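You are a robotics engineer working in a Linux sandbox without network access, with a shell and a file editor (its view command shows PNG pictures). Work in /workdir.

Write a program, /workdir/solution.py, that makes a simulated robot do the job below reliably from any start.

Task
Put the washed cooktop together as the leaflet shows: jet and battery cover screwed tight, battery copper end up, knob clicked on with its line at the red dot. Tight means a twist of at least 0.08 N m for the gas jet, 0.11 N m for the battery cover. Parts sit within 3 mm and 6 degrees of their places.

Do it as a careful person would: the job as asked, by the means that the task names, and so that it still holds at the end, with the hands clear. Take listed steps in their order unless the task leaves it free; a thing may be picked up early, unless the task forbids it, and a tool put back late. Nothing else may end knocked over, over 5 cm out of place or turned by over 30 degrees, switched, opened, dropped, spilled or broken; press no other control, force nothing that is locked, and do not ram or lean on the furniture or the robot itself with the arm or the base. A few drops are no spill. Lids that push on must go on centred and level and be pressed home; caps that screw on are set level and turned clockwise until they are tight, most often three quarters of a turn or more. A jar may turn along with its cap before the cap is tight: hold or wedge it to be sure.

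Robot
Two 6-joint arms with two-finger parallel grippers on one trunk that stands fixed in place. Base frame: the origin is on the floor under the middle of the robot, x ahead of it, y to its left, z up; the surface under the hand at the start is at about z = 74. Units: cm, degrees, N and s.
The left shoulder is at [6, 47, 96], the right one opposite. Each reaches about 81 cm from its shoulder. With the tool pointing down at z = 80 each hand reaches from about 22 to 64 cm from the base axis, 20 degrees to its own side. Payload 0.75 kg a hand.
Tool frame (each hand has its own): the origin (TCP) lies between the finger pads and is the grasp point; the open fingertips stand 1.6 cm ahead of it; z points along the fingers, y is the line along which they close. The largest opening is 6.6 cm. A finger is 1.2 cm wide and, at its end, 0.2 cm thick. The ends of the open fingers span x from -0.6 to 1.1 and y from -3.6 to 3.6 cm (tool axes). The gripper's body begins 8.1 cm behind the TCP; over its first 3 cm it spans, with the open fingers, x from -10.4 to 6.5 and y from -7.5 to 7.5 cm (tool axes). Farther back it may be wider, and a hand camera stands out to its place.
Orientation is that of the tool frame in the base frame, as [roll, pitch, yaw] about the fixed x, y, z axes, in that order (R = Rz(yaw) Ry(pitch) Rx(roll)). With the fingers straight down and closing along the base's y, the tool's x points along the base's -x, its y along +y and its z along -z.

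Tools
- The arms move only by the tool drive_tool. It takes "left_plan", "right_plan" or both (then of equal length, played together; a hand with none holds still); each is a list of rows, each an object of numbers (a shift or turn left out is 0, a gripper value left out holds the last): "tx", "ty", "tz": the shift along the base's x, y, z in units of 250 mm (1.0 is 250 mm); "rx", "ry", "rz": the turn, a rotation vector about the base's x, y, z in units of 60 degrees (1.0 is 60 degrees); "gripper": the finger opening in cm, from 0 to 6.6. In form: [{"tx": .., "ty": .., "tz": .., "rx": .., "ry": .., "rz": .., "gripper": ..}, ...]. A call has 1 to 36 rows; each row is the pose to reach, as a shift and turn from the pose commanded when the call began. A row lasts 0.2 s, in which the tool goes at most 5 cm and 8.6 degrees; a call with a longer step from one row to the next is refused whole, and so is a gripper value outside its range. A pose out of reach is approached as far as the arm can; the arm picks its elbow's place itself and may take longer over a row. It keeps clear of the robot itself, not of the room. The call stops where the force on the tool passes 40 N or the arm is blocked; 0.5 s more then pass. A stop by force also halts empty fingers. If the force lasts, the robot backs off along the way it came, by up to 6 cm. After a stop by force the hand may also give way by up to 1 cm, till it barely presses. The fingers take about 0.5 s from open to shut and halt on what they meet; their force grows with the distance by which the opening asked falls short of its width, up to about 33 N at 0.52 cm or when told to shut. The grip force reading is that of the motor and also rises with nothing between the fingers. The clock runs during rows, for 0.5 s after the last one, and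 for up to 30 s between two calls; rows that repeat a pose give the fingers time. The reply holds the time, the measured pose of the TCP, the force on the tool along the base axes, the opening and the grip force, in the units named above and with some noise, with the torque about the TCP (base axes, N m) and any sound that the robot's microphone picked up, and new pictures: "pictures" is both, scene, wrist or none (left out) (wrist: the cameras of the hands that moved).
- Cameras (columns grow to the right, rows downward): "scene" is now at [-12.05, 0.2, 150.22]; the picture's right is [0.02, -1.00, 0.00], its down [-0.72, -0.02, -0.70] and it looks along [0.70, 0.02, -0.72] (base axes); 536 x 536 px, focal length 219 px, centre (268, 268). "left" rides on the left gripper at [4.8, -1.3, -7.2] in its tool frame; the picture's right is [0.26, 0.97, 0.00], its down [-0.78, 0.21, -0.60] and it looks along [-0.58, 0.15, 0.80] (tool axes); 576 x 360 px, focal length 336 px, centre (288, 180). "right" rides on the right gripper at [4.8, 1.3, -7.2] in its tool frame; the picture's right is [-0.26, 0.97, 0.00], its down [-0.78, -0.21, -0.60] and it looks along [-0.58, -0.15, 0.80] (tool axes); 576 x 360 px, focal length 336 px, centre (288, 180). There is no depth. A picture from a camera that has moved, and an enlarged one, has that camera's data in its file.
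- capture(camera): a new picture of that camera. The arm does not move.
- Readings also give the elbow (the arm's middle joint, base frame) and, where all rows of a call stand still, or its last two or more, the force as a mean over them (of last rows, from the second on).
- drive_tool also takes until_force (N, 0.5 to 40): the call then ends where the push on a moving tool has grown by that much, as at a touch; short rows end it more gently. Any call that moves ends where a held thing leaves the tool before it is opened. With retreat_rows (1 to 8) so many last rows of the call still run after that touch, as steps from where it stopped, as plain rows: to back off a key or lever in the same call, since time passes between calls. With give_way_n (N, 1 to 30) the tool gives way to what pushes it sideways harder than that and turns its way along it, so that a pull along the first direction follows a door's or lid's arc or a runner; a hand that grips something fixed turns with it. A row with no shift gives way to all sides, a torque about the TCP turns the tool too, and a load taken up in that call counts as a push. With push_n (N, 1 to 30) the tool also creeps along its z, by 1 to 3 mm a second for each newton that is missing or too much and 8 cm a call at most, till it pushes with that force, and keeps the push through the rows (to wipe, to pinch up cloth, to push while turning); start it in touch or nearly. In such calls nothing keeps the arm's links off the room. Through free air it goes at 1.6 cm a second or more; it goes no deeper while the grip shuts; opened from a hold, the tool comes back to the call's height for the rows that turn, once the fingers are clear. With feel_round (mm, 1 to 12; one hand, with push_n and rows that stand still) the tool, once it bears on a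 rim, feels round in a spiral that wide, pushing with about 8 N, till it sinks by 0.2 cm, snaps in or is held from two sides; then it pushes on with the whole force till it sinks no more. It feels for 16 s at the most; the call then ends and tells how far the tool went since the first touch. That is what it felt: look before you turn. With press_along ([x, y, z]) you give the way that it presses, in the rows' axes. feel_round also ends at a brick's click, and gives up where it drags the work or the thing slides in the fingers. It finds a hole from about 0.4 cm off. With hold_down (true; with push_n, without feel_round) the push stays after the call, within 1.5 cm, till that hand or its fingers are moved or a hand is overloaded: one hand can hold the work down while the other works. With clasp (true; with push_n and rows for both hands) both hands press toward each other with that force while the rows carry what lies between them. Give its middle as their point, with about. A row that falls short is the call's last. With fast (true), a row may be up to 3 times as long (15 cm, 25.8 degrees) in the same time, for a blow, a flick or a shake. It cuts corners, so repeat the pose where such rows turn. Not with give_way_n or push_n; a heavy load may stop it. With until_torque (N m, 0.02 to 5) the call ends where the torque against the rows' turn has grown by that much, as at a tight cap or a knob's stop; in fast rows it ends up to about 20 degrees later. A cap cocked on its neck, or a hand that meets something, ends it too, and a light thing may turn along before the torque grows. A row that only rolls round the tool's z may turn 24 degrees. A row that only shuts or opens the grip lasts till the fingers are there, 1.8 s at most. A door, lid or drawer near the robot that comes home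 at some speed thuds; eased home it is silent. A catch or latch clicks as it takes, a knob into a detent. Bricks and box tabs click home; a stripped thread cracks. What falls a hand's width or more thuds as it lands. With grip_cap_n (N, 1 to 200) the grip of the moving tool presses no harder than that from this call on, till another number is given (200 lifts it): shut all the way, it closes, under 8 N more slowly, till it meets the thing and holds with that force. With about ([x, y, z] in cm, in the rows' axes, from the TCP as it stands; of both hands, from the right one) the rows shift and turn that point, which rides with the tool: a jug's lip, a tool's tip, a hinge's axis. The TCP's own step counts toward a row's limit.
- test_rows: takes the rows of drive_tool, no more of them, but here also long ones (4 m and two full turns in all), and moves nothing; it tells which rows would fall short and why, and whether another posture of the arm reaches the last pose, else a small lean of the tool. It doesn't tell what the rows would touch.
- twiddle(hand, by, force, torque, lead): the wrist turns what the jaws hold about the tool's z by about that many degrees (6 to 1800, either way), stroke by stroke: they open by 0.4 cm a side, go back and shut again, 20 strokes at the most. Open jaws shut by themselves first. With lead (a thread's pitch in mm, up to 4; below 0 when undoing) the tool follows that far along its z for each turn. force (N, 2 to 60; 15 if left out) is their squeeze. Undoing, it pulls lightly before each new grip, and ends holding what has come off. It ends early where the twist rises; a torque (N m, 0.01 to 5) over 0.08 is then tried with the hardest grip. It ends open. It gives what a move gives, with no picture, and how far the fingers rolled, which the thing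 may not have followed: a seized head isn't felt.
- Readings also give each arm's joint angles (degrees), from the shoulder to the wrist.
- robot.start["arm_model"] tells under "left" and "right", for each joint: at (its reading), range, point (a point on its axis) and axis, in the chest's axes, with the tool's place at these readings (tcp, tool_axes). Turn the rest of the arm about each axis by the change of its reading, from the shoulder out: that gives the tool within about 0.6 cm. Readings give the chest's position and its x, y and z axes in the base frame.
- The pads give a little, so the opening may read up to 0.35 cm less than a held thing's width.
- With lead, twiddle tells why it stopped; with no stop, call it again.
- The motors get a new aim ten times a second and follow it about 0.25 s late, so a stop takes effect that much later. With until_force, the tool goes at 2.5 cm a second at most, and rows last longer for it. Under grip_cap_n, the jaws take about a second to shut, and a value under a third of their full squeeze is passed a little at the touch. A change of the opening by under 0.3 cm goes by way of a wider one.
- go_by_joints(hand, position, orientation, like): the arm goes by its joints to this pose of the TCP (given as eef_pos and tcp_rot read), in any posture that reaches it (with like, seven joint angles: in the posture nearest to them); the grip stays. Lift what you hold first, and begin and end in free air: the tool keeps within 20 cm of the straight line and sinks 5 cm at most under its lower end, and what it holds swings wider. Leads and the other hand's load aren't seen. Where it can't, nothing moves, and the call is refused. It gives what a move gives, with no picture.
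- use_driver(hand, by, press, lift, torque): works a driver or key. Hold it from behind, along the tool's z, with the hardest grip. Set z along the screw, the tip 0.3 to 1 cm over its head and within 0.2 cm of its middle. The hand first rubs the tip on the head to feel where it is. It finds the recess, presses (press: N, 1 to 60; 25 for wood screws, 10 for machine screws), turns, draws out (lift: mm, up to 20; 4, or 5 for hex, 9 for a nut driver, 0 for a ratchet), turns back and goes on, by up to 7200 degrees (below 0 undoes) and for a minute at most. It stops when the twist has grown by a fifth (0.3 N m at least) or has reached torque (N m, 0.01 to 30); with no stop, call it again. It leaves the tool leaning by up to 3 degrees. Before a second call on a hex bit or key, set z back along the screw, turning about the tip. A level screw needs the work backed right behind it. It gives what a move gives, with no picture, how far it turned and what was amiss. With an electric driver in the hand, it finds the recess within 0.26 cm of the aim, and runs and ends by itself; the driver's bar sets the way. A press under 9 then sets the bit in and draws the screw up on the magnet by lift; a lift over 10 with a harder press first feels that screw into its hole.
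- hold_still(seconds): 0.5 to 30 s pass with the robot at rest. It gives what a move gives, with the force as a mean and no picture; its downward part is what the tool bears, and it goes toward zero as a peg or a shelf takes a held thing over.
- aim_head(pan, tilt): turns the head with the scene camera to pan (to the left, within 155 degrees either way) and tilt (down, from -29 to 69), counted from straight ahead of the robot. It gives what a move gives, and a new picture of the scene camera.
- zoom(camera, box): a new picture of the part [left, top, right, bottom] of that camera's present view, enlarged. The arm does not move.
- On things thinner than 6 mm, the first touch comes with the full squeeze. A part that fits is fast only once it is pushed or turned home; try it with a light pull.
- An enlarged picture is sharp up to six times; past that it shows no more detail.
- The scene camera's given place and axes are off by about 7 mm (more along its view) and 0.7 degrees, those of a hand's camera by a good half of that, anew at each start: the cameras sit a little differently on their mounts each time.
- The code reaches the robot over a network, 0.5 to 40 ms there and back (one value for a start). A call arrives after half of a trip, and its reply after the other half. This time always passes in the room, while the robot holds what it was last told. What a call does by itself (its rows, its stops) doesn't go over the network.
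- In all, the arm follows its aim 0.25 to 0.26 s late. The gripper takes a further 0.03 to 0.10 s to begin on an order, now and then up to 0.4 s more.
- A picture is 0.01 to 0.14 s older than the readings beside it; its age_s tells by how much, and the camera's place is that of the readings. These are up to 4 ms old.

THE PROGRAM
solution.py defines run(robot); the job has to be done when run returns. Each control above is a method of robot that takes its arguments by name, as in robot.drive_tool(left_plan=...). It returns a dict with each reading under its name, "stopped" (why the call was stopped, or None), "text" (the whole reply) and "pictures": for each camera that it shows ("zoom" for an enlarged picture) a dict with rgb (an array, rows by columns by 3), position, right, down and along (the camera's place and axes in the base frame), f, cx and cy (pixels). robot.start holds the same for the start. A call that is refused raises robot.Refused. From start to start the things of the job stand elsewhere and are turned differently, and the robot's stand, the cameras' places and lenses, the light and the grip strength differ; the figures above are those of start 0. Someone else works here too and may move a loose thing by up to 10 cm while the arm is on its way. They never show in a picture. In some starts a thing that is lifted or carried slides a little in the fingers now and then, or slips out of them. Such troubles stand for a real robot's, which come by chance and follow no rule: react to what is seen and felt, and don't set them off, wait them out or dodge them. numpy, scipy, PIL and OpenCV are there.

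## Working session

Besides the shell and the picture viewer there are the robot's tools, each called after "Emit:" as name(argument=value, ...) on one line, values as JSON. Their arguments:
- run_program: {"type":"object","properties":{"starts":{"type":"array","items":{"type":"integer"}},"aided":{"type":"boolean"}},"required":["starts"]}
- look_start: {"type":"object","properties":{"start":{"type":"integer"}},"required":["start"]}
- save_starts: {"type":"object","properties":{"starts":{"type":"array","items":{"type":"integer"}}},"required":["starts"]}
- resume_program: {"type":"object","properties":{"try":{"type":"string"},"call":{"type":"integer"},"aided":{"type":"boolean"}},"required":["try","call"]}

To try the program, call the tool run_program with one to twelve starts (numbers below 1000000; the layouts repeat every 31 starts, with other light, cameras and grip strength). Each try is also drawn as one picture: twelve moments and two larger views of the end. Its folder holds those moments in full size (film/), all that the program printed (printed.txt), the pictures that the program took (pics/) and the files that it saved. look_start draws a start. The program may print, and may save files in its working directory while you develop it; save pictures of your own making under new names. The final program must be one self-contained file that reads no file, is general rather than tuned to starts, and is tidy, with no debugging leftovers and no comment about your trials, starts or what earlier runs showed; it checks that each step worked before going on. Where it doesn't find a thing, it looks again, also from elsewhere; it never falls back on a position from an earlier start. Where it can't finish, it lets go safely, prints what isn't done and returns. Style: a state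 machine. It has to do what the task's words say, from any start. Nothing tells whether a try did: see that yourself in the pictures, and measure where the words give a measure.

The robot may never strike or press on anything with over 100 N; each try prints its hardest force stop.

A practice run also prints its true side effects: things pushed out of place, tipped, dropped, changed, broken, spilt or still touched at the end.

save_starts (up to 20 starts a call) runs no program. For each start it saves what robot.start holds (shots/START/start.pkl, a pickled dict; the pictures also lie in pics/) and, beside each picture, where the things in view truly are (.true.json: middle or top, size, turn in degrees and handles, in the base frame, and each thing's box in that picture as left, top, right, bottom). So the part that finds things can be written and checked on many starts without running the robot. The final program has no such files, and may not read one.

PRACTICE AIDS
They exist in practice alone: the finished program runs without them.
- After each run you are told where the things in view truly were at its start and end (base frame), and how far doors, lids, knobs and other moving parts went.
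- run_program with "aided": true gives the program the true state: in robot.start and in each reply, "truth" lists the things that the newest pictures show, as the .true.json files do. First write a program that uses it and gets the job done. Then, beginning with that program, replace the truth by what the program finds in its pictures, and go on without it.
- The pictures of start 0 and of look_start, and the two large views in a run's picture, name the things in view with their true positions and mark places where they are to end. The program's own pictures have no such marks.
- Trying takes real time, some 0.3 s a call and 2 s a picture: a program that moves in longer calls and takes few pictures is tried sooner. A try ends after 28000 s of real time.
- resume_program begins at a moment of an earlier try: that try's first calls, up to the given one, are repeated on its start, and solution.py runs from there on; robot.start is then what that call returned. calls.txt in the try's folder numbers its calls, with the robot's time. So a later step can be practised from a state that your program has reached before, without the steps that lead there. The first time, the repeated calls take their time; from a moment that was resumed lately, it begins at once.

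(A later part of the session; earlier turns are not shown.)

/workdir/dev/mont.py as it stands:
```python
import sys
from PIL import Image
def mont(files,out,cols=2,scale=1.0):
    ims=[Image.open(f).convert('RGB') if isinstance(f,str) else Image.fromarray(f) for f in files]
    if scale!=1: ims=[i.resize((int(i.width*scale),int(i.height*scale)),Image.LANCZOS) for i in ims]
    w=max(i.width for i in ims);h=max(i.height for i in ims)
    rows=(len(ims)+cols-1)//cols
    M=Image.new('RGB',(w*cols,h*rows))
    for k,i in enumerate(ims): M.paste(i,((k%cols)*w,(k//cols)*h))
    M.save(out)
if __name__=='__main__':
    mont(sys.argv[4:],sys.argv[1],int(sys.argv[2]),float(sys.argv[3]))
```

```bash
cd /workdir && cat src/h_plan.py; cat exp/trace.py exp/full.py
```

```text
# ---------------------------------------------------------------- room to move

class Space:
    """The things that an arm has to keep clear of."""

    def __init__(self, things):
        self.things = things
        self.centres = np.array([thing.centre for thing in things])
        self.radii = np.array([thing.shape.radius for thing in things])

    def gap(self, body, far):
        """How far a body is from the nearest thing, up to `far`."""
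        apart = norm(self.centres - body.centre) - self.radii - body.shape.radius
        near = [thing for thing, gap in zip(self.things, apart) if gap < far]
        if not near:
            return far
        points = np.concatenate([thing.probes for thing in near])
        return min(gaps_to(near, body.probes, far).min(), gaps_to([body], points, far).min())

    def room(self, arm, q, opening, most=3.0):
        """The least gap round an arm, as a multiple of what each of its pieces needs."""
        bodies = arm.fingers(arm.tool_at(q), opening) + arm.body(q)
        for body, need in zip(bodies, (0.12, 0.4, 0.6, 0.8)):
            most = min(most, self.gap(body, most * need) / need)
            if most < 1:
                break
        return most

    def passage(self, arm, postures, opening, load):
        """The least gap along a way, as a share of what is wanted so far from its ends."""
        fine = [postures[0]]
        for a, b in zip(postures, postures[1:]):
            fine += list(np.linspace(a, b, int(norm((b - a) * JOINT_SWEEP) / 2.5) + 2)[1:])
        gone = np.cumsum(norm(np.diff(fine, axis=0) * JOINT_SWEEP))
        least = 1.0
        for q, wanted in zip(fine[1:], np.minimum(0.3 * np.minimum(gone, gone[-1] - gone), 2.5)):
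            if wanted > 0.3 and least > 0:
                T = arm.tool_at(q)
                bodies = arm.fingers(T, opening) + arm.body(q)[:2]
                bodies += [load.at(T @ load.pose)] if load else []
                least = min(least, *[self.gap(body, wanted) / wanted for body in bodies])
        return least

    def route(self, arm, goal, opening, load=None):
        """Postures that lead an arm to a goal, over or round the things."""
        start, best = arm.q, (0.35, None)
        lifts = [np.array([0, -up, bend, 0, 0, 0]) for up, bend in
                 ((0, 0), (6, 2), (12, 5), (20, 10), (8, -3), (30, 25))]
        ways = [[start + a, goal + b] for a, b in product(lifts, lifts)]
        ways.sort(key=lambda way: norm(way[0] - start) + norm(way[1] - goal))
        ways += [[start + a, arm.parked, goal + b] for a, b in product(lifts[:4], lifts[:4])]
        for way in ways:
            way = [np.clip(q, JOINT_LOW, JOINT_HIGH) for q in way] + [goal]
            share = self.passage(arm, [start] + way, opening, load)
            if share > best[0]:
                best = (share, way)
            if share > 0.95:
                break
        if best[1] is None:
            raise Trouble(f"no free way for the {arm.side} arm")
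        return best[1]


# ---------------------------------------------------------------- ways to hold a part

PAD_MIDDLE = 0.25       # along the tool's x
BACK_OFF = 3.5          # how far from a part the open hand starts to close in
ACROSS = turn(2, 90)


@dataclass(eq=False)
class Pinch:
    """A place where a part can be gripped."""
    frame: np.ndarray       # on the part; the fingers close along its y
    width: float
    ahead: float            # how far ahead of the TCP that place is to lie
    cost: float = 0.0
    skew: int = 0           # how far askew the part may stand; the closing fingers turn it straight


PINCHES = {
    JET: [Pinch(shift(z=1.25), 1.72, 0.95)],
    GUARD: [Pinch(shift(y=6.93, z=1.1) @ turn(0, -14), 0.2, 1.0)],
    CUP: [Pinch(shift(z=2.75), 5.8, 0.6)],
    RING: [Pinch(shift(z=1.05), 5.8, 1.1)],
    CROWN: [Pinch(shift(z=2.6), 3.4, 1.15), Pinch(shift(z=1.8), 3.4, 0.8, 1)],
    CAP: [Pinch(shift(z=1.2), 3.8, 1.05)],
    SUPPORT: [Pinch(shift(0, 0, 5.0), 1.0, 0.4), Pinch(shift(0.2, 0, 7.3), 1.0, 0.3, 0.1),
              Pinch(shift(2.2, 0, 7.6), 1.0, 0.5, 0.5), Pinch(shift(4.2, 0, 7.9), 1.0, 0.8, 1.5),
              Pinch(shift(z=4.2) @ ACROSS, 1.56, 0.9, 0.3), Pinch(shift(z=3.1) @ ACROSS, 1.56, 0.8, 0.2),
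              Pinch(shift(z=1.5), 1.0, 0.6, 0.5)],
    BATTERY: [Pinch(shift(z=4.4), 1.4, 0.9), Pinch(shift(z=2.8), 1.4, 1.2, 1),
              Pinch(shift(z=0.8), 1.4, 1.2, 1)],
    KNOB: [Pinch(shift(z=2.3), 1.15, 0.95, skew=15), Pinch(shift(z=2.35), 1.15, 1.1, 0.7, skew=60),
           *[Pinch(shift(x, 0, 2.35), 1.15, 1.1, 1.2, skew=30) for x in (-1, 1)],
           Pinch(shift(z=2.1) @ ACROSS, 3.9, 0.6, 0.8), Pinch(shift(z=0.4), 4.2, 1.1, 1.5)],
    COVER: [Pinch(shift(z=1.7), 2.96, 0.7)],
}


@dataclass(eq=False)
class Hold:
    shape: Shape
    pinch: Pinch
    tool: np.ndarray        # in the part's frame

    @property
    def opening(self):
        return min(self.pinch.width + 1.1 + self.pinch.skew / 24, WIDEST)

    def spins(self, picking=False):
        """The turns about the part's own axis that leave this the same hold."""
        if self.shape.round:
            return range(0, 360, 10)
        return steps(self.pinch.skew * picking, 15)


@lru_cache(maxsize=None)
def holds_on(shape):
    """The holds in which the hand touches a part at the pinch alone."""
    part, holds = Space([Thing(shape, np.eye(4))]), []
    flips = [0] if shape.round and shape is not GUARD else [0, 180]
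    for pinch, lean, flip in product(PINCHES[shape], range(-180, 180, 6), flips):
        tool = pinch.frame @ leaning(0, lean) @ turn(2, flip) @ shift(-PAD_MIDDLE, 0, -pinch.ahead)
        bodies = finger_shape(pinch.width + 0.5), knuckle_shape(pinch.width), palm_shape(0)
        if all(part.gap(Thing(body, tool), 1) > need for body, need in zip(bodies, (0.1, 0.3, 0.5))):
            holds.append(Hold(shape, pinch, tool))
    return holds


@dataclass
class Berth:
    """How an arm meets a part that stands somewhere."""
    arm: Arm
    hold: Hold
    spin: float
    tool: np.ndarray
    cost: float
    away: np.ndarray = None     # the way by which the open hand comes and goes
    stroke: float = 0.0         # how far the arm can turn the part clockwise from here

    @property
    def gripping(self):
        width = self.hold.pinch.width
        return max(width - 0.55, 0.12) < self.arm.opening < width + 0.4


def strain(arm, T):
    """How awkward a tool pose is for an arm; infinite where it is out of reach."""
    if T[2, 2] > 0.3:
        return np.inf
    q = arm.joints_for(T)
    spare = np.minimum(q - JOINT_LOW, JOINT_HIGH - q)
    if spare.min() < 0.4:
        return np.inf
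    twisted = (q[3] / 150) ** 2 + (q[5] / 250) ** 2
    stretched = 0.8 * ramp(q[2], 90, 35) ** 2
    cramped = (ramp(spare, 22, 0) ** 2 + ramp(spare, 2.5, 0)).sum()
    tried = sum(0.7 * ramp(norm(T[:3, :3] - other[:3, :3]).sum(), 1.2, 0)
                for other in arm.shunned if norm(T[:3, 3] - other[:3, 3]) < 8)
    return cramped + stretched + twisted + tried + 0.6 * (1 + T[2, 2])


def berths(arm, hold, place, rise, picking=False):
    """The berths in reach for a hold on a part that also rises from its place, the easiest first."""
    found = []
    for spin in hold.spins(picking):
        T = place @ turn(2, spin) @ hold.tool
        cost = strain(arm, T)
        if cost < np.inf:
            cost = max(cost, strain(arm, shift(z=rise) @ T))
            cost += abs(spin) / 30 * (not hold.shape.round) + hold.pinch.cost / 2
            found.append(Berth(arm, hold, spin, T, cost))
    return sorted([berth for berth in found if berth.cost < np.inf], key=lambda berth: berth.cost)


def cleared(berth, space, rise):
    """The berth with its way out and the cost of its tightness, or None if it lacks room."""
    arm, opening, T = berth.arm, berth.hold.opening, berth.tool
    there = space.room(arm, arm.joints_for(T), opening)
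    if there < 1:
        return None
    there = min(there, space.room(arm, arm.joints_for(shift(z=rise) @ T), opening))
    room, best = 0.7, None
    for away in (-T[:3, 2], unit(UP - T[:3, 2]), UP):
        way = [arm.joints_for(pose(at=away * out) @ T) for out in (1.0, 2.2, BACK_OFF)]
        if allowed(way[-1]) and there > room + 0.3:
            along = min(there, *[space.room(arm, q, opening) for q in way])
            if along > room + 0.3:
                room, best = along, away
    return None if best is None else replace(berth, cost=berth.cost + 0.5 * (3 - room), away=best)


def best_berth(candidates, space, rise):
    best = None
    for berth in candidates:
        if best and berth.cost >= best.cost:
            break
        berth = cleared(berth, space, rise)
        if berth and (not best or berth.cost < best.cost):
            best = berth
    return best


def screwing_berth(candidates, space, rise):
    """The berth from which a part is best turned clockwise, in long strokes."""
    free, strokes = {}, []
    for berth in candidates:
        q = berth.arm.joints_for(berth.tool)
        if berth.cost < 2.8 and space.room(berth.arm, q, berth.hold.opening, 1.5) >= 1.5:
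            free[berth.spin] = (berth, q)
    for spin, (berth, last) in free.items():
        cost = berth.cost
        for stroke in range(10, 130, 10):
            further, q = free.get((spin - stroke) % 360, (None, last))
            if further is None or np.abs(q - last).max() > 40:
                break
            cost, last = max(cost, further.cost), q
            strokes.append(replace(berth, cost=cost + 80 / stroke, stroke=stroke))
    strokes = sorted([berth for berth in strokes if berth.stroke >= 30], key=lambda berth: berth.cost)
    return best_berth(strokes[:12], space, rise)


# ---------------------------------------------------------------- plans

MEETING_POINT = np.array([40.0, 0.0, 100.0])
HAND_OVER, PUT_DOWN = 1.5, 3.0      # what a change of hold costs


@dataclass
class Meeting:
    """Two hands on one part in the air."""
    giving: Berth
    taking: Berth
    cost: float


def hand_bodies(berth, T, outs):
    opening = berth.hold.opening
    shapes = finger_shape(opening), knuckle_shape(opening), berth.arm.palm
    return [Thing(shape, T @ shift(z=-out)) for out in outs for shape in shapes]


def meeting(giver, taker, spin, space):
    """Where the arms of two berths can have their holds on one part, or None."""
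    a, b = giver.hold.tool, turn(2, spin) @ taker.hold.tool
    giving = Space(hand_bodies(giver, a, [0]))
    needs = (0.35, 1.0, 1.5) * 2
    if any(giving.gap(body, 1.5) < need for body, need in zip(hand_bodies(taker, b, (0, 1.5)), needs)):
        return None
    facing = Rotation.align_vectors([[0, taker.arm.outward, 0]], [a[:3, 2] - b[:3, 2]])[0].as_matrix()
    middle = pose(at=-(a[:3, 3] + b[:3, 3]) / 2)
    places = [pose(at=MEETING_POINT) @ turn(1, angle) @ pose(facing) @ middle for angle in range(0, 360, 15)]
    costs = [strain(giver.arm, place @ a) + strain(taker.arm, place @ b) for place in places]
    if min(costs) == np.inf:
        return None
    place = places[np.argmin(costs)]
    pair = [replace(berth, tool=place @ T, away=-(place @ T)[:3, 2]) for berth, T in ((giver, a), (taker, b))]
    postures = [berth.arm.joints_for(berth.tool) for berth in pair]
    for berth, q, other in zip(pair, postures, (1, 0)):
        around = Space(space.things + pair[other].arm.body(postures[other])[1:])
        if around.room(berth.arm, q, berth.hold.opening) < 2.9:
            return None
    return Meeting(*pair, min(costs) / 2)


def varied(found):
    """The cheapest berths, thinned so that no two have nearly the same hold."""
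    kept = []
    for berth in sorted(filter(None, found), key=lambda berth: berth.cost):
        if not any(other.arm is berth.arm and other.hold.pinch is berth.hold.pinch
                   and norm(difference(other.hold.tool, berth.hold.tool)[3:]) < 15 for other in kept):
            kept.append(berth)
    return kept[:40]


class Planner:
    """Finds the holds that take a part from where it is to the place of a step."""

    def __init__(self, rig, scene, step):
        self.rig, self.scene, self.step = rig, scene, step
        self.space = Space([thing for thing in scene.things
                            if thing not in scene.loose or thing.shape is not step.shape])
        self.picking = lru_cache(maxsize=None)(self.picking)

    def placing(self, arm, hold):
        step = self.step
        rise = step.hover - step.let_go
        candidates = berths(arm, hold, self.scene.place_of(step) @ shift(z=step.let_go), rise)
        return (screwing_berth if step.fastening == "screw" else best_berth)(candidates, self.space, rise)

    def picking(self, arm, hold, part):
        rise, space = self.scene.rise_for(part), Space([part, *self.scene.without(part)])
        return best_berth(berths(arm, hold, part.pose, rise, picking=True), space, rise)

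    @cached_property
    def endings(self):
        """All the ways to set the part in its place, the cheapest first."""
        found = [self.placing(arm, hold) for arm in self.rig.arms for hold in holds_on(self.step.shape)]
        if not any(found):
            raise Trouble(f"the place of the {self.step.name} is out of reach")
        return sorted(filter(None, found), key=lambda berth: berth.cost)

    def direct(self, part):
        """The cost and the berth of the best pick whose hold serves at the part's place too."""
        best = (np.inf, None)
        for ending in self.endings:
            pick = ending.cost < best[0] and self.picking(ending.arm, ending.hold, part)
            if pick and ending.cost + pick.cost < best[0]:
                best = (ending.cost + pick.cost, pick)
        return best

    def passing(self, givers):
        """The best meeting in which the other arm takes the part in a hold that has an ending."""
        pairs, best = [], None
        for giver, taker in product(givers, varied(self.endings)):
            for spin in taker.hold.spins()[::3] if giver.arm is not taker.arm else []:
                a, b = giver.hold.tool, turn(2, spin) @ taker.hold.tool
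                alike, close = a[:3, 2] @ b[:3, 2], ramp(norm(a[:3, 3] - b[:3, 3]), 4, 0)
                if alike < 0.6 - 0.6 * close:
                    pairs.append((giver.cost + taker.cost + alike / 2 + close, giver, taker, spin))
        for cost, giver, taker, spin in sorted(pairs, key=lambda pair: pair[0])[:600]:
            if best and cost + HAND_OVER > best.cost - 0.4:
                break
            met = meeting(giver, taker, spin, self.space)
            if met and (not best or cost + HAND_OVER + met.cost < best.cost):
                best = replace(met, cost=cost + HAND_OVER + met.cost)
        return best

    def putting_down(self, arm, hold, useful=True, taken=None):
        """A free place for a held part, and the berth there; if `useful`, one with a direct pick."""
        shape, best, space = hold.shape, (np.inf, None, None), Space(self.scene.without(taken))
        for spot, rest in product(self.scene.free_spots(shape, arm.outward), shape.rests):
            for part in resting(shape, rest, spot)[::2]:
                berth = best_berth(berths(arm, hold, part.pose, 2.5), space, 2.5)
                if berth and berth.cost < best[0]:
                    cost = berth.cost + (self.direct(part)[0] if useful else 0)
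                    best = (cost, part, berth) if cost < best[0] else best
            if best[1]:
                break
        return best

    def fetching(self, part):
        """The cost and the berth of the best pick, with a change of hold on the way if need be."""
        best = self.direct(part)
        if best[0] > self.endings[0].cost + HAND_OVER + 1.5:
            picks = varied(self.picking(arm, hold, part)
                           for arm in self.rig.arms for hold in holds_on(part.shape))
            met = self.passing(picks)
            if met and met.cost < best[0]:
                best = (met.cost, self.picking(met.giving.arm, met.giving.hold, part))
            for pick in picks[:6]:
                if best[0] > pick.cost + PUT_DOWN + 2:
                    cost = pick.cost + PUT_DOWN + self.putting_down(pick.arm, pick.hold, taken=part)[0]
                    best = (cost, pick) if cost < best[0] else best
        return best


import time as _time, pickle as _pickle, traceback as _tb, os as _os
np.set_printoptions(precision=2,suppress=True,linewidth=220)
_J={}; _F=open('trace.txt','w') if __name__!='__dev__' else None
_NM={id(v):k.lower() for k,v in list(globals().items()) if isinstance(v,Shape)}
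def LOG(*a):
    j=_J.get('j'); print('%6.1f'%(j.rig.reply['time'] if j else 0),*[round(float(x),2) if isinstance(x,float) else x for x in a],file=_F,flush=True)
def _draw(view,things,others=()):
    im=(255*(np.clip(view.rgb,0,255)/255.)**.7).astype(np.uint8)
    for i,t in enumerate(things):
        P,_=outline(view,t,[o for o in list(things)+list(others) if o is not t],120)
        for p in view.project(P): im[max(int(p[1])-1,0):int(p[1])+1,int(p[0])]=((0,255,0),(255,0,255),(0,255,255))[min(i,2)]
    return im
def SAVE(tag,views,things,others=()):
    _J['n']=_J.get('n',0)+1; name='o%03d_%s.jpg'%(_J['n'],tag)
    ims=[_draw(v,things,others) for v in views]; ims=[cv2.resize(i,(i.shape[1]*360//i.shape[0],360)) for i in ims]
    if ims: cv2.imwrite(name,np.hstack(ims)[...,::-1],[cv2.IMWRITE_JPEG_QUALITY,88])
    return name
_snap=snap; _confirm=confirm
def confirm(views,g,others,*a,**k):
    _J['in']=1; r=_confirm(views,g,others,*a,**k); _J['in']=0; _seen(views,[g],others,r); return r
def snap(views,guesses,others,*a,**k):
    r=_snap(views,guesses,others,*a,**k)
    if not _J.get('in') and _J['state']!='choose': _seen(views,guesses,others,r)
    return r
def _seen(views,guesses,others,r):
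    j=_J['j']
    if _J.get('state') not in('survey',):
        t=r[0]; nm=SAVE(_J['state']+'_'+_NM[id(t.shape)],views,[t,j.scene.cooktop],others); g=guesses[0]
        LOG('  snap',nm,'score',r[1],'moved',difference(uprighted(g.pose,t.pose) if t.shape.round else t.pose,g.pose),'at',t.centre,'tilt',tilt(t.pose))
        if _J.get('dump'): _pickle.dump(dict(views=[dict(rgb=v.rgb.astype(np.uint8),f=v.f,cx=v.middle[0],cy=v.middle[1],place=v.place,steel=v.steel,hands=v.hands) for v in views],guesses=[g.pose for g in guesses],shape=_NM[id(t.shape)],found=t.pose,W=j.scene.cooktop.pose,things=[(_NM[id(o.shape)],o.pose) for o in others if id(o.shape) in _NM],hands=[(a.side,a.tool,a.opening,a.q) for a in j.rig.arms]),open(nm[:-4]+'.pkl','wb'))
_register=register
_look=Rig.look
def _looked(self,*a):
    v=_look(self,*a); v.hands=[(a.side,a.tool,a.opening,[t.pose for t in a.body()]) for a in self.arms]; return v
Rig.look=_looked
_sw=Arm.swing
def _swing(s,point,angle,**k):
    T=s.tool; r=_sw(s,point,angle,**k)
    if angle<0: LOG('  swing',difference(s.tool,T)[5],'off',apply(s.tool@inverse(T),point)-point,'tq',np.array(s.reading('ft_torque')),'F',np.array(s.reading('force')),*_J.get('truth',lambda:[])())
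    return r
Arm.swing=_swing
_fc=Scene.find_cooktop
def _find_cooktop(s,view,*a):
    old=s.cooktop.pose; r=_fc(s,view,*a)
    if s.cooktop.pose is not old: LOG('  COOKTOP moved',difference(s.cooktop.pose,old),SAVE('cooktop',[view],[s.cooktop],s.fitted))
    return r
Scene.find_cooktop=_find_cooktop
def register(view,*a):
    p=view.place; r=_register(view,*a); D=view.place@inverse(p); LOG('  reg',r,apply(D,a[2])-a[2]); return r
def _wrap(cls,name,after):
    f=getattr(cls,name)
    def g(self,*a,**k):
        t=self.rig.reply['time']; r=f(self,*a,**k); after(self,r,self.rig.reply['time']-t,*a,**k); return r
    setattr(cls,name,g)
def _settled(s,r,dt,goal,tip=np.eye(4),within=.08):
    if within<.12: LOG('  settle',s.side,difference(s.tool@tip,goal),'dt',dt)
_wrap(Arm,'settle',_settled)
_wrap(Arm,'advance',lambda s,r,dt,*a,**k:LOG('  advance left',r,'dt',dt))
_wrap(Arm,'grip',lambda s,r,dt,o,*a,**k:LOG('  grip',s.side,o,'->',s.reading('grip_width'),s.reading('finger_force'),s.rig.reply.get('sound') or ''))
def _nudged(s,r,dt,w,tip,pushing=False):
    if pushing: j=_J['j']; LOG('   push',w,'h',(s.tool@tip)[2,3]-j.scene.place_of(j.step)[2,3],'F',np.array(s.reading('force')).round().astype(int),'lag',(s.aim-s.q)[1:3])
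_wrap(Arm,'nudge',_nudged); _wrap(Arm,'circle',lambda s,r,dt,tip,rad:LOG('   circle',rad,'h',(s.tool@tip)[2,3]-_J['j'].scene.place_of(_J['j'].step)[2,3]))
def _called(self,control,**k):
    r=_call(self,control,**k)
    if r.get('stopped'): LOG('  STOP',r['stopped'])
    for l in r['text'].split('\n'):
        if 'sound' in l.lower() or 'heard' in l.lower(): LOG('  SOUND',l)
    return r
_call=Rig.call; Rig.call=_called
_fp=Scene.find_parts
def _find_parts(self,views,wanted,*a):
    t=_time.process_time(); n=len(self.loose); _fp(self,views,wanted,*a)
    if wanted: LOG('  sought',[_NM[id(s)] for s in wanted],a,'got',[_NM[id(p.shape)] for p in self.loose[n:]],'cpu',_time.process_time()-t)
Scene.find_parts=_find_parts
_se=Scene.search
def _search(self,view,shape,*a):
    r=_se(self,view,shape,*a)
    if r[1]>.3: LOG('     search',_NM[id(shape)],r[1],r[0].centre)
    return r
Scene.search=_search
_mis=misplacement
def misplacement(part,place):
    r=_mis(part,place); LOG('  misplacement',np.array(r)); return r
def _state(name):
    f=getattr(Job,name)
    def g(self):
        _J['j']=self; _J['state']=name; t=_time.process_time()
        b=self.berth; LOG(name.upper(),self.todo[0].name if self.todo else '',*(['q2=%d %s str%d pinch%d lean%d az%d cost%.1f'%(b.arm.joints_for(b.tool)[2],b.arm.side,b.stroke,PINCHES[b.hold.shape].index(b.hold.pinch),180-tilt(b.tool),heading(b.tool[:,2]),b.cost)] if b and name in('pick','align','start_thread') else []))
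        try: r=f(self)
        except Trouble as e: LOG('TROUBLE',e); raise
        if name=='survey': LOG('  found',[(_NM[id(p.shape)],p.centre.round(1).tolist(),int(tilt(p.pose))) for p in self.scene.loose],'missing',[_NM[id(s)] for s in self.missing()],'furn',[(_NM[id(p.shape)],p.pose[:2,3].round(1).tolist()) for p in self.scene.trays+self.scene.furniture[2:]])
        if name=='calibrate': LOG('  W',to_twist(self.scene.cooktop.pose))
        if _time.process_time()-t>8: LOG('  cpu',_time.process_time()-t)
        return r
    setattr(Job,name,g)
def trace_states():
    for s in State: _state(s.name.lower())
_J['dump']=1
trace_states()
```

```bash
cd /workdir && cat dev/sw.py; python3 dev/sw.py 024 | cut -c1-260 | head -60; cat exp/gauge.py; ls runs | tail -12
```

```text
import sys,glob,re
for run in sys.argv[1:]:
    for f in sorted(glob.glob(f'/workdir/runs/{run}_start*/trace.txt')):
        cur=None;out={};stop=False
        for l in open(f):
            m=re.search(r'START_THREAD (\w+ \w+) (.*)',l)
            if m: cur=m.group(1); out.setdefault(cur,[m.group(2)[:42]]); tot=0
            if 'STOP' in l and 'torque' in l: stop=True
            m=re.search(r'swing (\S+) off \[(.*?)\] tq \[(.*?)\]',l)
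            if m and cur:
                a=-float(m.group(1)); tot+=a
                if stop: out[cur].append('STOP@%d(+%d tz%.2f)'%(tot,a,float(m.group(3).split()[2])))
                last=tot; stop=False; out[cur+'t']=tot
        print(f.split('/')[3])
        for k,v in out.items():
            if isinstance(v,list): print('   ',k,*v,'total',int(out[k+'t']))
024_start101
    gas jet q2=54 right str100 pinch0 lean17 az100 cos STOP@1104(+2 tz-0.11) STOP@1205(+1 tz-0.21) STOP@1306(+1 tz-0.19) STOP@1308(+2 tz-0.09) total 1308
    battery cover q2=91 left str120 pinch0 lean12 az0 cost0. STOP@715(+112 tz-0.18) STOP@719(+4 tz-0.23) total 719
024_start102
    gas jet q2=51 right str90 pinch0 lean29 az91 cost1 STOP@1106(+21 tz-0.17) STOP@1107(+1 tz-0.12) total 1107
    battery cover q2=78 left str120 pinch0 lean5 az1 cost0.8 STOP@717(+115 tz-0.17) STOP@719(+2 tz-0.17) total 719
024_start104
    gas jet q2=58 right str110 pinch0 lean23 az99 cost STOP@1158(+54 tz-0.06) STOP@1179(+20 tz-0.18) total 1179
024_start105
    gas jet q2=56 right str100 pinch0 lean17 az99 cost STOP@1200(+15 tz-0.09) STOP@1213(+13 tz-0.13) total 1213
    battery cover q2=86 left str120 pinch0 lean5 az0 cost0.7 STOP@720(+1 tz-0.03) STOP@722(+1 tz-0.19) total 722
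024_start107
    gas jet q2=61 right str100 pinch0 lean23 az99 cost STOP@1558(+15 tz-0.16) STOP@1604(+46 tz-0.03) total 1604
    battery cover q2=87 left str120 pinch0 lean6 az8 cost0.8 STOP@734(+17 tz-0.14) STOP@753(+19 tz-0.16) total 753
024_start108
    gas jet q2=59 right str70 pinch0 lean36 az77 cost1 STOP@1095(+32 tz-0.21) STOP@1186(+1 tz-0.32) STOP@1189(+2 tz-0.23) total 1189
    battery cover q2=77 left str120 pinch0 lean11 az7 cost0. STOP@723(+2 tz-0.18) STOP@725(+2 tz-0.18) total 725
024_start109
    gas jet q2=48 right str70 pinch0 lean35 az80 cost2 total 2166
    battery cover q2=71 left str120 pinch0 lean11 az10 cost0 STOP@730(+11 tz-0.17) STOP@747(+16 tz-0.18) total 747
024_start110
    gas jet q2=50 right str70 pinch0 lean42 az80 cost2 STOP@1091(+39 tz-0.06) STOP@1175(+14 tz-0.14) STOP@1186(+10 tz-0.03) total 1186
    battery cover q2=71 left str120 pinch0 lean12 az10 cost0 STOP@728(+7 tz-0.09) STOP@739(+10 tz-0.14) total 739
024_start111
    gas jet q2=53 right str100 pinch0 lean17 az98 cost STOP@1139(+34 tz-0.06) STOP@1141(+2 tz-0.09) total 1141
    battery cover q2=87 left str120 pinch0 lean6 az-1 cost0. STOP@716(+115 tz-0.02) STOP@718(+2 tz-0.18) total 718
024_start112
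    gas jet q2=60 right str90 pinch0 lean35 az89 cost1 STOP@1189(+14 tz-0.14) STOP@1230(+41 tz-0.09) total 1230
    battery cover q2=79 left str120 pinch0 lean5 az9 cost0.8 STOP@729(+8 tz0.01) STOP@736(+7 tz-0.11) total 736
024_start113
    gas jet q2=53 right str120 pinch0 lean11 az108 cos total 1440
    battery cover q2=76 left str120 pinch0 lean12 az-1 cost0 STOP@732(+11 tz-0.22) STOP@742(+9 tz-0.14) total 742
024_start99
    gas jet q2=50 right str70 pinch0 lean29 az77 cost1 STOP@1105(+42 tz-0.03) STOP@1119(+13 tz-0.14) total 1119
    battery cover q2=71 left str120 pinch0 lean5 az7 cost0.9 STOP@725(+4 tz-0.20) STOP@730(+4 tz-0.21) total 730

del STEPS[1:]
def _truth(j):
    t=j.rig.reply.get('truth') or []
    t=t if isinstance(t,list) else t.get('things',[])
    return [(x.get('name','')[:7],x.get('turn_deg',x.get('turn'))) for x in t if any(w in str(x.get('name')) for w in('jet','cooktop'))]
def _stroke(j,limit,per=5,dz=0.0,span=None):
    arm=j.arm; b=j.on_thread(j.berth)
    j.follow_cooktop(j.held); tr=_truth(j)
    arm.settle(shift(z=dz)@b.tool,within=.15); j.grasp(b)
    start,axis=arm.tool,j.held.pose[:3,3]; A=pose(at=axis); span=span or b.stroke
    n=min(int(span/per)+1,28); span=min(span,n*per)
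    t0=arm.reading('ft_torque')[2]
    stopped=arm.follow([arm.joints_for(A@turn(2,-p)@inverse(A)@start) for p in np.linspace(0,span,n+1)[1:]],until_torque=limit)
    angle=difference(start,arm.tool)[5]; j.screwing.turns+=angle/360
    F=np.array(arm.reading('force')); tq=np.array(arm.reading('ft_torque')); ax=tq+np.cross(arm.tool[:3,3]-axis,F)/100
    LOG('GAUGE limit',limit,'per',per,'dz',dz,'->','STOP' if stopped else 'slip',int(angle),'total',int(j.screwing.turns*360),'t0',t0,'tz',tq[2],'about axis',ax[2],'w',arm.opening,'before',tr)
    arm.follow([arm.q]); arm.grip(b.hold.opening); arm.swing(axis,angle)
def tighten(self):
    berth = self.berth = self.on_thread(self.planner.endings[0])
    self.park(self.free_arm); self.approach(berth); self.close_in(berth)
    self.load = Thing(self.step.shape, inverse(berth.hold.tool))
    LOG('truth sample',str(self.rig.reply.get('truth'))[:600])
    k=0
    while self.screwing.turns<2.7:
        _stroke(self,(0.04,0.06,0.08,0.1)[k%4]); k+=1
    while self.screwing.turns<3.4 and k<40:
        _stroke(self,0.13); k+=3
    for rep in range(2):
        for limit in (0.06,0.08,0.1,0.12,0.14,0.17): _stroke(self,limit)
    for per,dz in ((8,0),(2,0),(5,-0.3),(5,0.2)):
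        for limit in (0.1,0.13,0.17): _stroke(self,limit,per,dz)
    self.release(); self.todo.pop(0); self.seated=False
    return State.FINISH
Job.tighten=tighten
trace_states()
024_start107
024_start108
024_start109
024_start110
024_start111
024_start112
024_start113
024_start99
025_start10
025_start109
025_start113
025_start26
```

```bash
cd /workdir && cat dev/lib.py dev/layout.py dev/ed.py dev/crops.py dev/tr.sh; ls dev runs/024_start104 | head -120
```

```text
import glob,sys,pickle,json,time
sys.path.insert(0,'/workdir/dev')
_src=''.join(open(f).read() for f in sorted(glob.glob('/workdir/src/*.py')))
open('/tmp/_sol.py','w').write(_src)
exec(compile(_src,'/tmp/_sol.py','exec'))
from mont import mont
from PIL import Image
np.set_printoptions(precision=2,suppress=True,linewidth=200)
def loadpic(p):
    c=json.load(open(p+'.json')); c={k:(np.array(v) if isinstance(v,list) else v) for k,v in c.items()}; c['rgb']=np.array(Image.open(p+'.png').convert('RGB')); return c
def draw(view,things,others=(),scale=1,gamma=.7,cols=((0,255,0),(255,0,255),(0,255,255)),n=250):
    im=(255*(np.clip(view.rgb,0,255)/255.)**gamma).astype(np.uint8)
    if scale!=1: im=cv2.resize(im,None,fx=scale,fy=scale,interpolation=cv2.INTER_CUBIC)
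    for i,t in enumerate(things):
        P,_=outline(view,t,[o for o in list(things)+list(others) if o is not t and o.shape is not t.shape],n)
        for p in view.project(P)*scale: im[int(p[1]),int(p[0])]=cols[i%len(cols)]; im[int(p[1])-1,int(p[0])]=cols[i%len(cols)]
    return im
class Fake:
    Refused=RuntimeError
    def __init__(s,n): s.start=pickle.load(open(f'/workdir/shots/{n}/start.pkl','rb'))
SH={k.lower():v for k,v in list(globals().items()) if isinstance(v,Shape)}
def dump(f):
    D=pickle.load(open(glob.glob(f)[0],'rb')); D['v']=[View(p,p['place'],p['steel']) for p in D['views']]; S=SH[D['shape']]
    D['g']=[Thing(S,T) for T in D['guesses']]; D['t']=Thing(S,D['found']); D['o']=[Thing(SH[n],T) for n,T in D['things']]
    for v,p in zip(D['v'],D['views']):
        v.body=[]
        for side,T,o,b in p.get('hands',D['hands']):
            v.body+=[Thing(finger_shape(round(o,2)),T),Thing(knuckle_shape(round(o,2)),T)]
            if 'hands' in p: v.body+=[Thing(palm_shape(-1 if side=='left' else 1),b[0]),Thing(LINK,b[1]),Thing(LINK,b[2])]
    return D
def crop(v,things,others,c,r,size=400,gamma=.6):
    p=v.project(c); h=r/v.pixel_size(c); k=size/(2*h); M=np.array([[k,0,size/2-k*(p[0]-.5)],[0,k,size/2-k*(p[1]-.5)]])
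    im=cv2.warpAffine((255*(np.clip(v.rgb,0,255)/255.)**gamma).astype(np.uint8),M,(size,size),flags=cv2.INTER_CUBIC)
    for i,t in enumerate(things):
        P,_=outline(v,t,[o for o in list(things)+list(others) if o is not t],70)
        for u in (v.project(P)-p)*k+size/2: cv2.circle(im,(int(u[0]),int(u[1])),1,((0,255,0),(255,0,255),(0,255,255))[i%3],-1)
    return im
exec(open('/workdir/dev/data.py').read())
def layout(n):
    T={}
    for f in glob.glob(f'/workdir/shots/{n}/pics/*.true.json'):
        d=json.load(open(f)); d=d if isinstance(d,list) else d.get('things',d)
        for t in d:
            if 'centre' in t: T[(t['name'],round(t['centre'][0]),round(t['centre'][1]))]=t
    if n in RUNS:
        for t in pickle.load(open(RUNS[n],'rb')).get('truth',[]): T[(t['name'],round(t['centre'][0]),round(t['centre'][1]))]=t
    return list(T.values())
def true_scene(n):
    T=layout(n); c=[t for t in T if 'cooktop' in t['name']][0]
    W=shift(c['centre'][0],c['centre'][1],80.8)@turn(2,c['yaw']+90)@shift(2.55); sc=Scene(W)
    for t in sorted([t for t in T if 'tray' in t['name']],key=lambda t:-t['centre'][1]):
        sc.trays.append(Thing(RACK_TRAY if t['centre'][1]<0 else TRAY,shift(*t['centre'][:2],74)@turn(2,t['yaw']+90)))
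    sc.furniture=[Thing(TABLE,shift(z=74)),Thing(WALL,shift(60,-63,74)),Thing(TRUNK,np.eye(4)),Thing(LEAFLET,shift(W[0,3]+17,W[1,3],74))]
    for t,th in truth_things(dict(truth=T)):
        if th.shape is CAP and t['tilt']>20:
            th=Thing(CAP,shift(*t['centre'][:2],t['centre'][2]-1.0)@turn(2,t['yaw'])@CAP.rests[2])
        sc.loose.append(th)
    return sc
def sub(p,*pairs):
    p='/workdir/'+p; s=open(p).read()
    for a,b in pairs:
        assert a in s,(p,a)
        s=s.replace(a,b)
    open(p,'w').write(s)
exec(open('/workdir/dev/lib.py').read())
ims=[]
for f in sys.argv[2:]:
    D=dump('/workdir/runs/'+f+'*.pkl')
    for v in D['v']: ims.append(crop(v,[D['t'],D['g'][0]],D['o'],D['t'].centre,D['t'].shape.radius*1.3,360))
mont(ims,'/tmp/m.jpg',int(sys.argv[1]))
#!/bin/bash
# tr.sh run start pattern before after
grep -v "  reg \|     search" /workdir/runs/$1_start$2/trace.txt | grep -B${4:-8} -A${5:-0} "$3" | cut -c1-${W:-170}
dev:
chk.py
closeups.pkl
cookviews.pkl
crops.py
data.py
e1.py
e2.py
e3.py
e4.py
e5.py
ed.py
fsets.pkl
g1.py
g2.py
g3.py
g4.py
g5.py
g6.py
g7.py
g8.py
g9.py
kin.py
layout.py
lib.py
lint.py
mont.py
p1.py
s1.py
scores.py
sw.py
tr.sh
vis0.py

runs/024_start104:
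calls.txt
film
film.png
o001_choose_jet.jpg
o001_choose_jet.pkl
o002_pick_jet.jpg
o002_pick_jet.pkl
o003_choose_jet.jpg
o003_choose_jet.pkl
o004_pick_jet.jpg
o004_pick_jet.pkl
o005_align_jet.jpg
o005_align_jet.pkl
o006_check_jet.jpg
o006_check_jet.pkl
o007_check_jet.jpg
o007_check_jet.pkl
o008_choose_guard.jpg
o008_choose_guard.pkl
o009_pick_guard.jpg
o009_pick_guard.pkl
o010_align_guard.jpg
o010_align_guard.pkl
o011_check_guard.jpg
o011_check_guard.pkl
o012_choose_cup.jpg
o012_choose_cup.pkl
o013_pick_cup.jpg
o013_pick_cup.pkl
o014_align_cup.jpg
o014_align_cup.pkl
o015_align_cup.jpg
o015_align_cup.pkl
o016_check_cup.jpg
o016_check_cup.pkl
o017_choose_ring.jpg
o017_choose_ring.pkl
o018_pick_ring.jpg
o018_pick_ring.pkl
o019_align_ring.jpg
o019_align_ring.pkl
o020_check_ring.jpg
o020_check_ring.pkl
o021_choose_crown.jpg
o021_choose_crown.pkl
o022_pick_crown.jpg
o022_pick_crown.pkl
o023_align_crown.jpg
o023_align_crown.pkl
o024_check_crown.jpg
o024_check_crown.pkl
o025_choose_cap.jpg
o025_choose_cap.pkl
o026_choose_cap.jpg
o026_choose_cap.pkl
o027_choose_cap.jpg
o027_choose_cap.pkl
o028_choose_cap.jpg
o028_choose_cap.pkl
o029_choose_cap.jpg
o029_choose_cap.pkl
o030_choose_cap.jpg
o030_choose_cap.pkl
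o031_choose_cap.jpg
o031_choose_cap.pkl
o032_choose_cap.jpg
o032_choose_cap.pkl
o033_choose_cap.jpg
o033_choose_cap.pkl
o034_choose_cap.jpg
o034_choose_cap.pkl
o035_choose_cap.jpg
o035_choose_cap.pkl
o036_choose_cap.jpg
o036_choose_cap.pkl
o037_choose_cap.jpg
o037_choose_cap.pkl
o038_choose_cap.jpg
o038_choose_cap.pkl
o039_choose_cap.jpg
o039_choose_cap.pkl
o040_choose_cap.jpg
o040_choose_cap.pkl
o041_choose_cap.jpg
o041_choose_cap.pkl
```

```bash
cd /workdir && ls runs/025_start10/*.pkl | head; grep -v "  reg \|     search" runs/025_start10/trace.txt | cut -c1-200 | head -30; python3 dev/crops.py 4 025_start10/o001 025_start10/o002 024_start104/o025 024_start104/o026
```

```text
   0.0 CALIBRATE gas jet
 121.0   W [54.66 -1.4  80.8  -0.   -0.    1.39]
 121.0   cpu 16.02
 121.0 SURVEY gas jet
 121.0   sought ['jet'] () got ['jet'] cpu 0.8
 121.0   found [('support', [38.4, -25.4, 78.6], 0), ('support', [44.4, -25.4, 78.6], 0), ('support', [50.4, -25.5, 78.6], 0), ('support', [38.3, -38.4, 78.6], 0), ('support', [44.3, -38.4, 78.6], 0),
 121.0 CHOOSE gas jet
 132.8   snap o001_choose_jet.jpg score 0.47 moved [-0.1  -0.08  0.09  0.83  0.02 -0.  ] at [ 49.1  -52.4   75.09] tilt 0.83
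 132.8   snap o002_choose_jet.jpg score 0.5 moved [-0.    0.    0.   -0.07 -0.45 -0.01] at [ 49.09 -52.4   75.1 ] tilt 0.83
 132.8   snap o003_choose_jet.jpg score 0.38 moved [-0.02  0.    0.   -0.34 -0.07  0.53] at [ 49.14 -52.47  75.02] tilt 86.2
 132.8   snap o004_choose_jet.jpg score 0.35 moved [-0.01 -0.07 -0.08  2.66 -0.61 -1.04] at [ 49.05 -52.23  74.83] tilt 143.33
 132.8   snap o005_choose_jet.jpg score 0.53 moved [ 0.01 -0.19 -0.15 -0.19 -0.64 -0.01] at [ 49.09 -52.39  74.7 ] tilt 179.11
 132.8 TROUBLE there is no way to take hold of the gas jet
 132.8 RECOVER gas jet
 132.8 SURVEY gas jet
 141.3   found [('support', [38.4, -25.4, 78.6], 0), ('support', [44.3, -25.4, 78.6], 0), ('support', [50.3, -25.5, 78.6], 0), ('support', [38.3, -38.4, 78.6], 0), ('support', [44.3, -38.4, 78.6], 0),
 141.3 CHOOSE gas jet
 152.3   snap o006_choose_jet.jpg score 0.57 moved [-0.01 -0.12 -0.03 -0.11  0.91  0.  ] at [ 49.08 -52.36  74.68] tilt 179.9
 152.3 TROUBLE there is no way to take hold of the gas jet
 152.3 RECOVER gas jet
 152.3 SURVEY gas jet
 158.0   found [('support', [38.4, -25.4, 78.6], 0), ('support', [44.3, -25.4, 78.6], 0), ('support', [50.3, -25.5, 78.6], 0), ('support', [38.3, -38.4, 78.6], 0), ('support', [44.3, -38.4, 78.6], 0),
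 158.0 CHOOSE gas jet
 172.4   snap o007_choose_jet.jpg score 0.58 moved [-0.02 -0.16 -0.02 -0.03  1.24  0.  ] at [ 49.07 -52.39  74.65] tilt 178.69
 172.4 TROUBLE there is no way to take hold of the gas jet
 172.4 RECOVER gas jet
 172.4 SURVEY gas jet
 180.5   found [('support', [38.4, -25.4, 78.6], 0), ('support', [44.3, -25.4, 78.6], 0), ('support', [50.3, -25.5, 78.6], 0), ('support', [38.3, -38.4, 78.6], 0), ('support', [44.2, -38.4, 78.6], 0),
 180.5 CHOOSE gas jet
 191.5   snap o008_choose_jet.jpg score 0.54 moved [-0.03 -0.11 -0.03  0.23 -0.09 -0.01] at [ 49.08 -52.37  74.63] tilt 178.76ls: cannot access 'runs/025_start10/*.pkl': No such file or directory
Traceback (most recent call last):
  File "/workdir/dev/crops.py", line 4, in <module>
    D=dump('/workdir/runs/'+f+'*.pkl')
  File "<string>", line 23, in dump
IndexError: list index out of range
```

View /tmp/m.jpg

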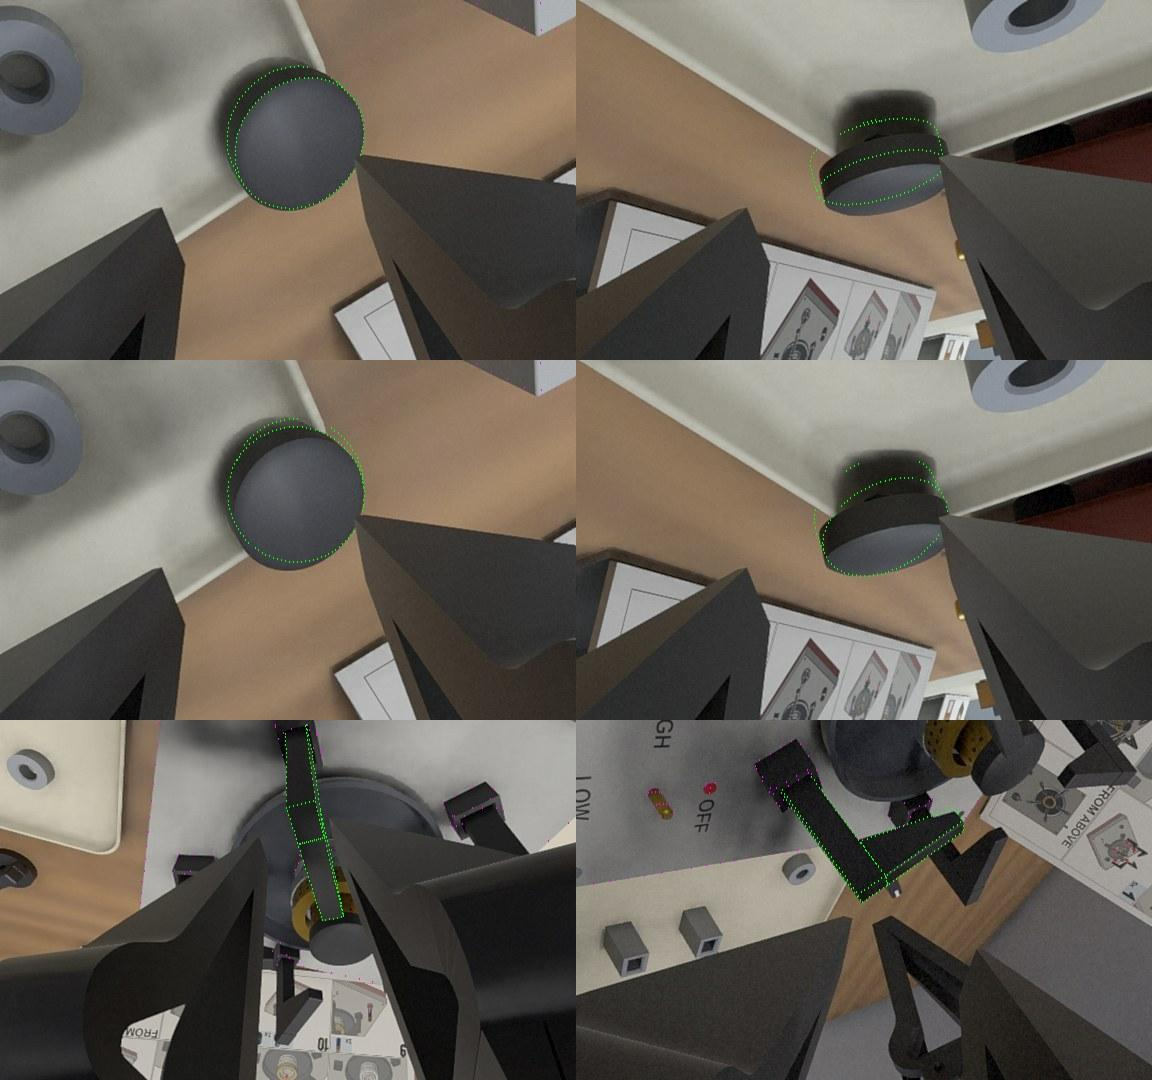

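```bash
cd /workdir && ls runs/025_start10/ | head -30; ls runs/025_start10/pics | head -50 | tr '\n' ' '; python3 dev/mont.py /tmp/m.jpg 1 1 runs/025_start10/o002*.jpg runs/025_start10/o005*.jpg runs/025_start10/o007*.jpg
```

```text
calls.txt
film
film.png
o001_choose_jet.jpg
o002_choose_jet.jpg
o003_choose_jet.jpg
o004_choose_jet.jpg
o005_choose_jet.jpg
o006_choose_jet.jpg
o007_choose_jet.jpg
o008_choose_jet.jpg
o009_choose_jet.jpg
o010_choose_jet.jpg
o011_choose_jet.jpg
o012_choose_jet.jpg
o013_choose_jet.jpg
o014_choose_jet.jpg
o015_choose_jet.jpg
o016_choose_jet.jpg
o017_choose_jet.jpg
pics
printed.txt
solution.py
trace.txt
000_left.json 000_left.png 000_right.json 000_right.png 000_scene.json 000_scene.png 004_zoom.json 004_zoom.png 007_left.json 007_left.png 010_left.json 010_left.png 014_left.json 014_left.png 016_left.json 016_left.png 020_left.json 020_left.png 023_left.json 023_left.png 026_left.json 026_left.png 031_right.json 031_right.png 034_right.json 034_right.png 037_right.json 037_right.png 041_right.json 041_right.png 044_right.json 044_right.png 048_right.json 048_right.png 051_right.json 051_right.png 054_right.json 054_right.png 057_right.json 057_right.png 060_zoom.json 060_zoom.png 061_zoom.json 061_zoom.png 062_zoom.json 062_zoom.png 063_zoom.json 063_zoom.png 064_zoom.json 064_zoom.png 
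```

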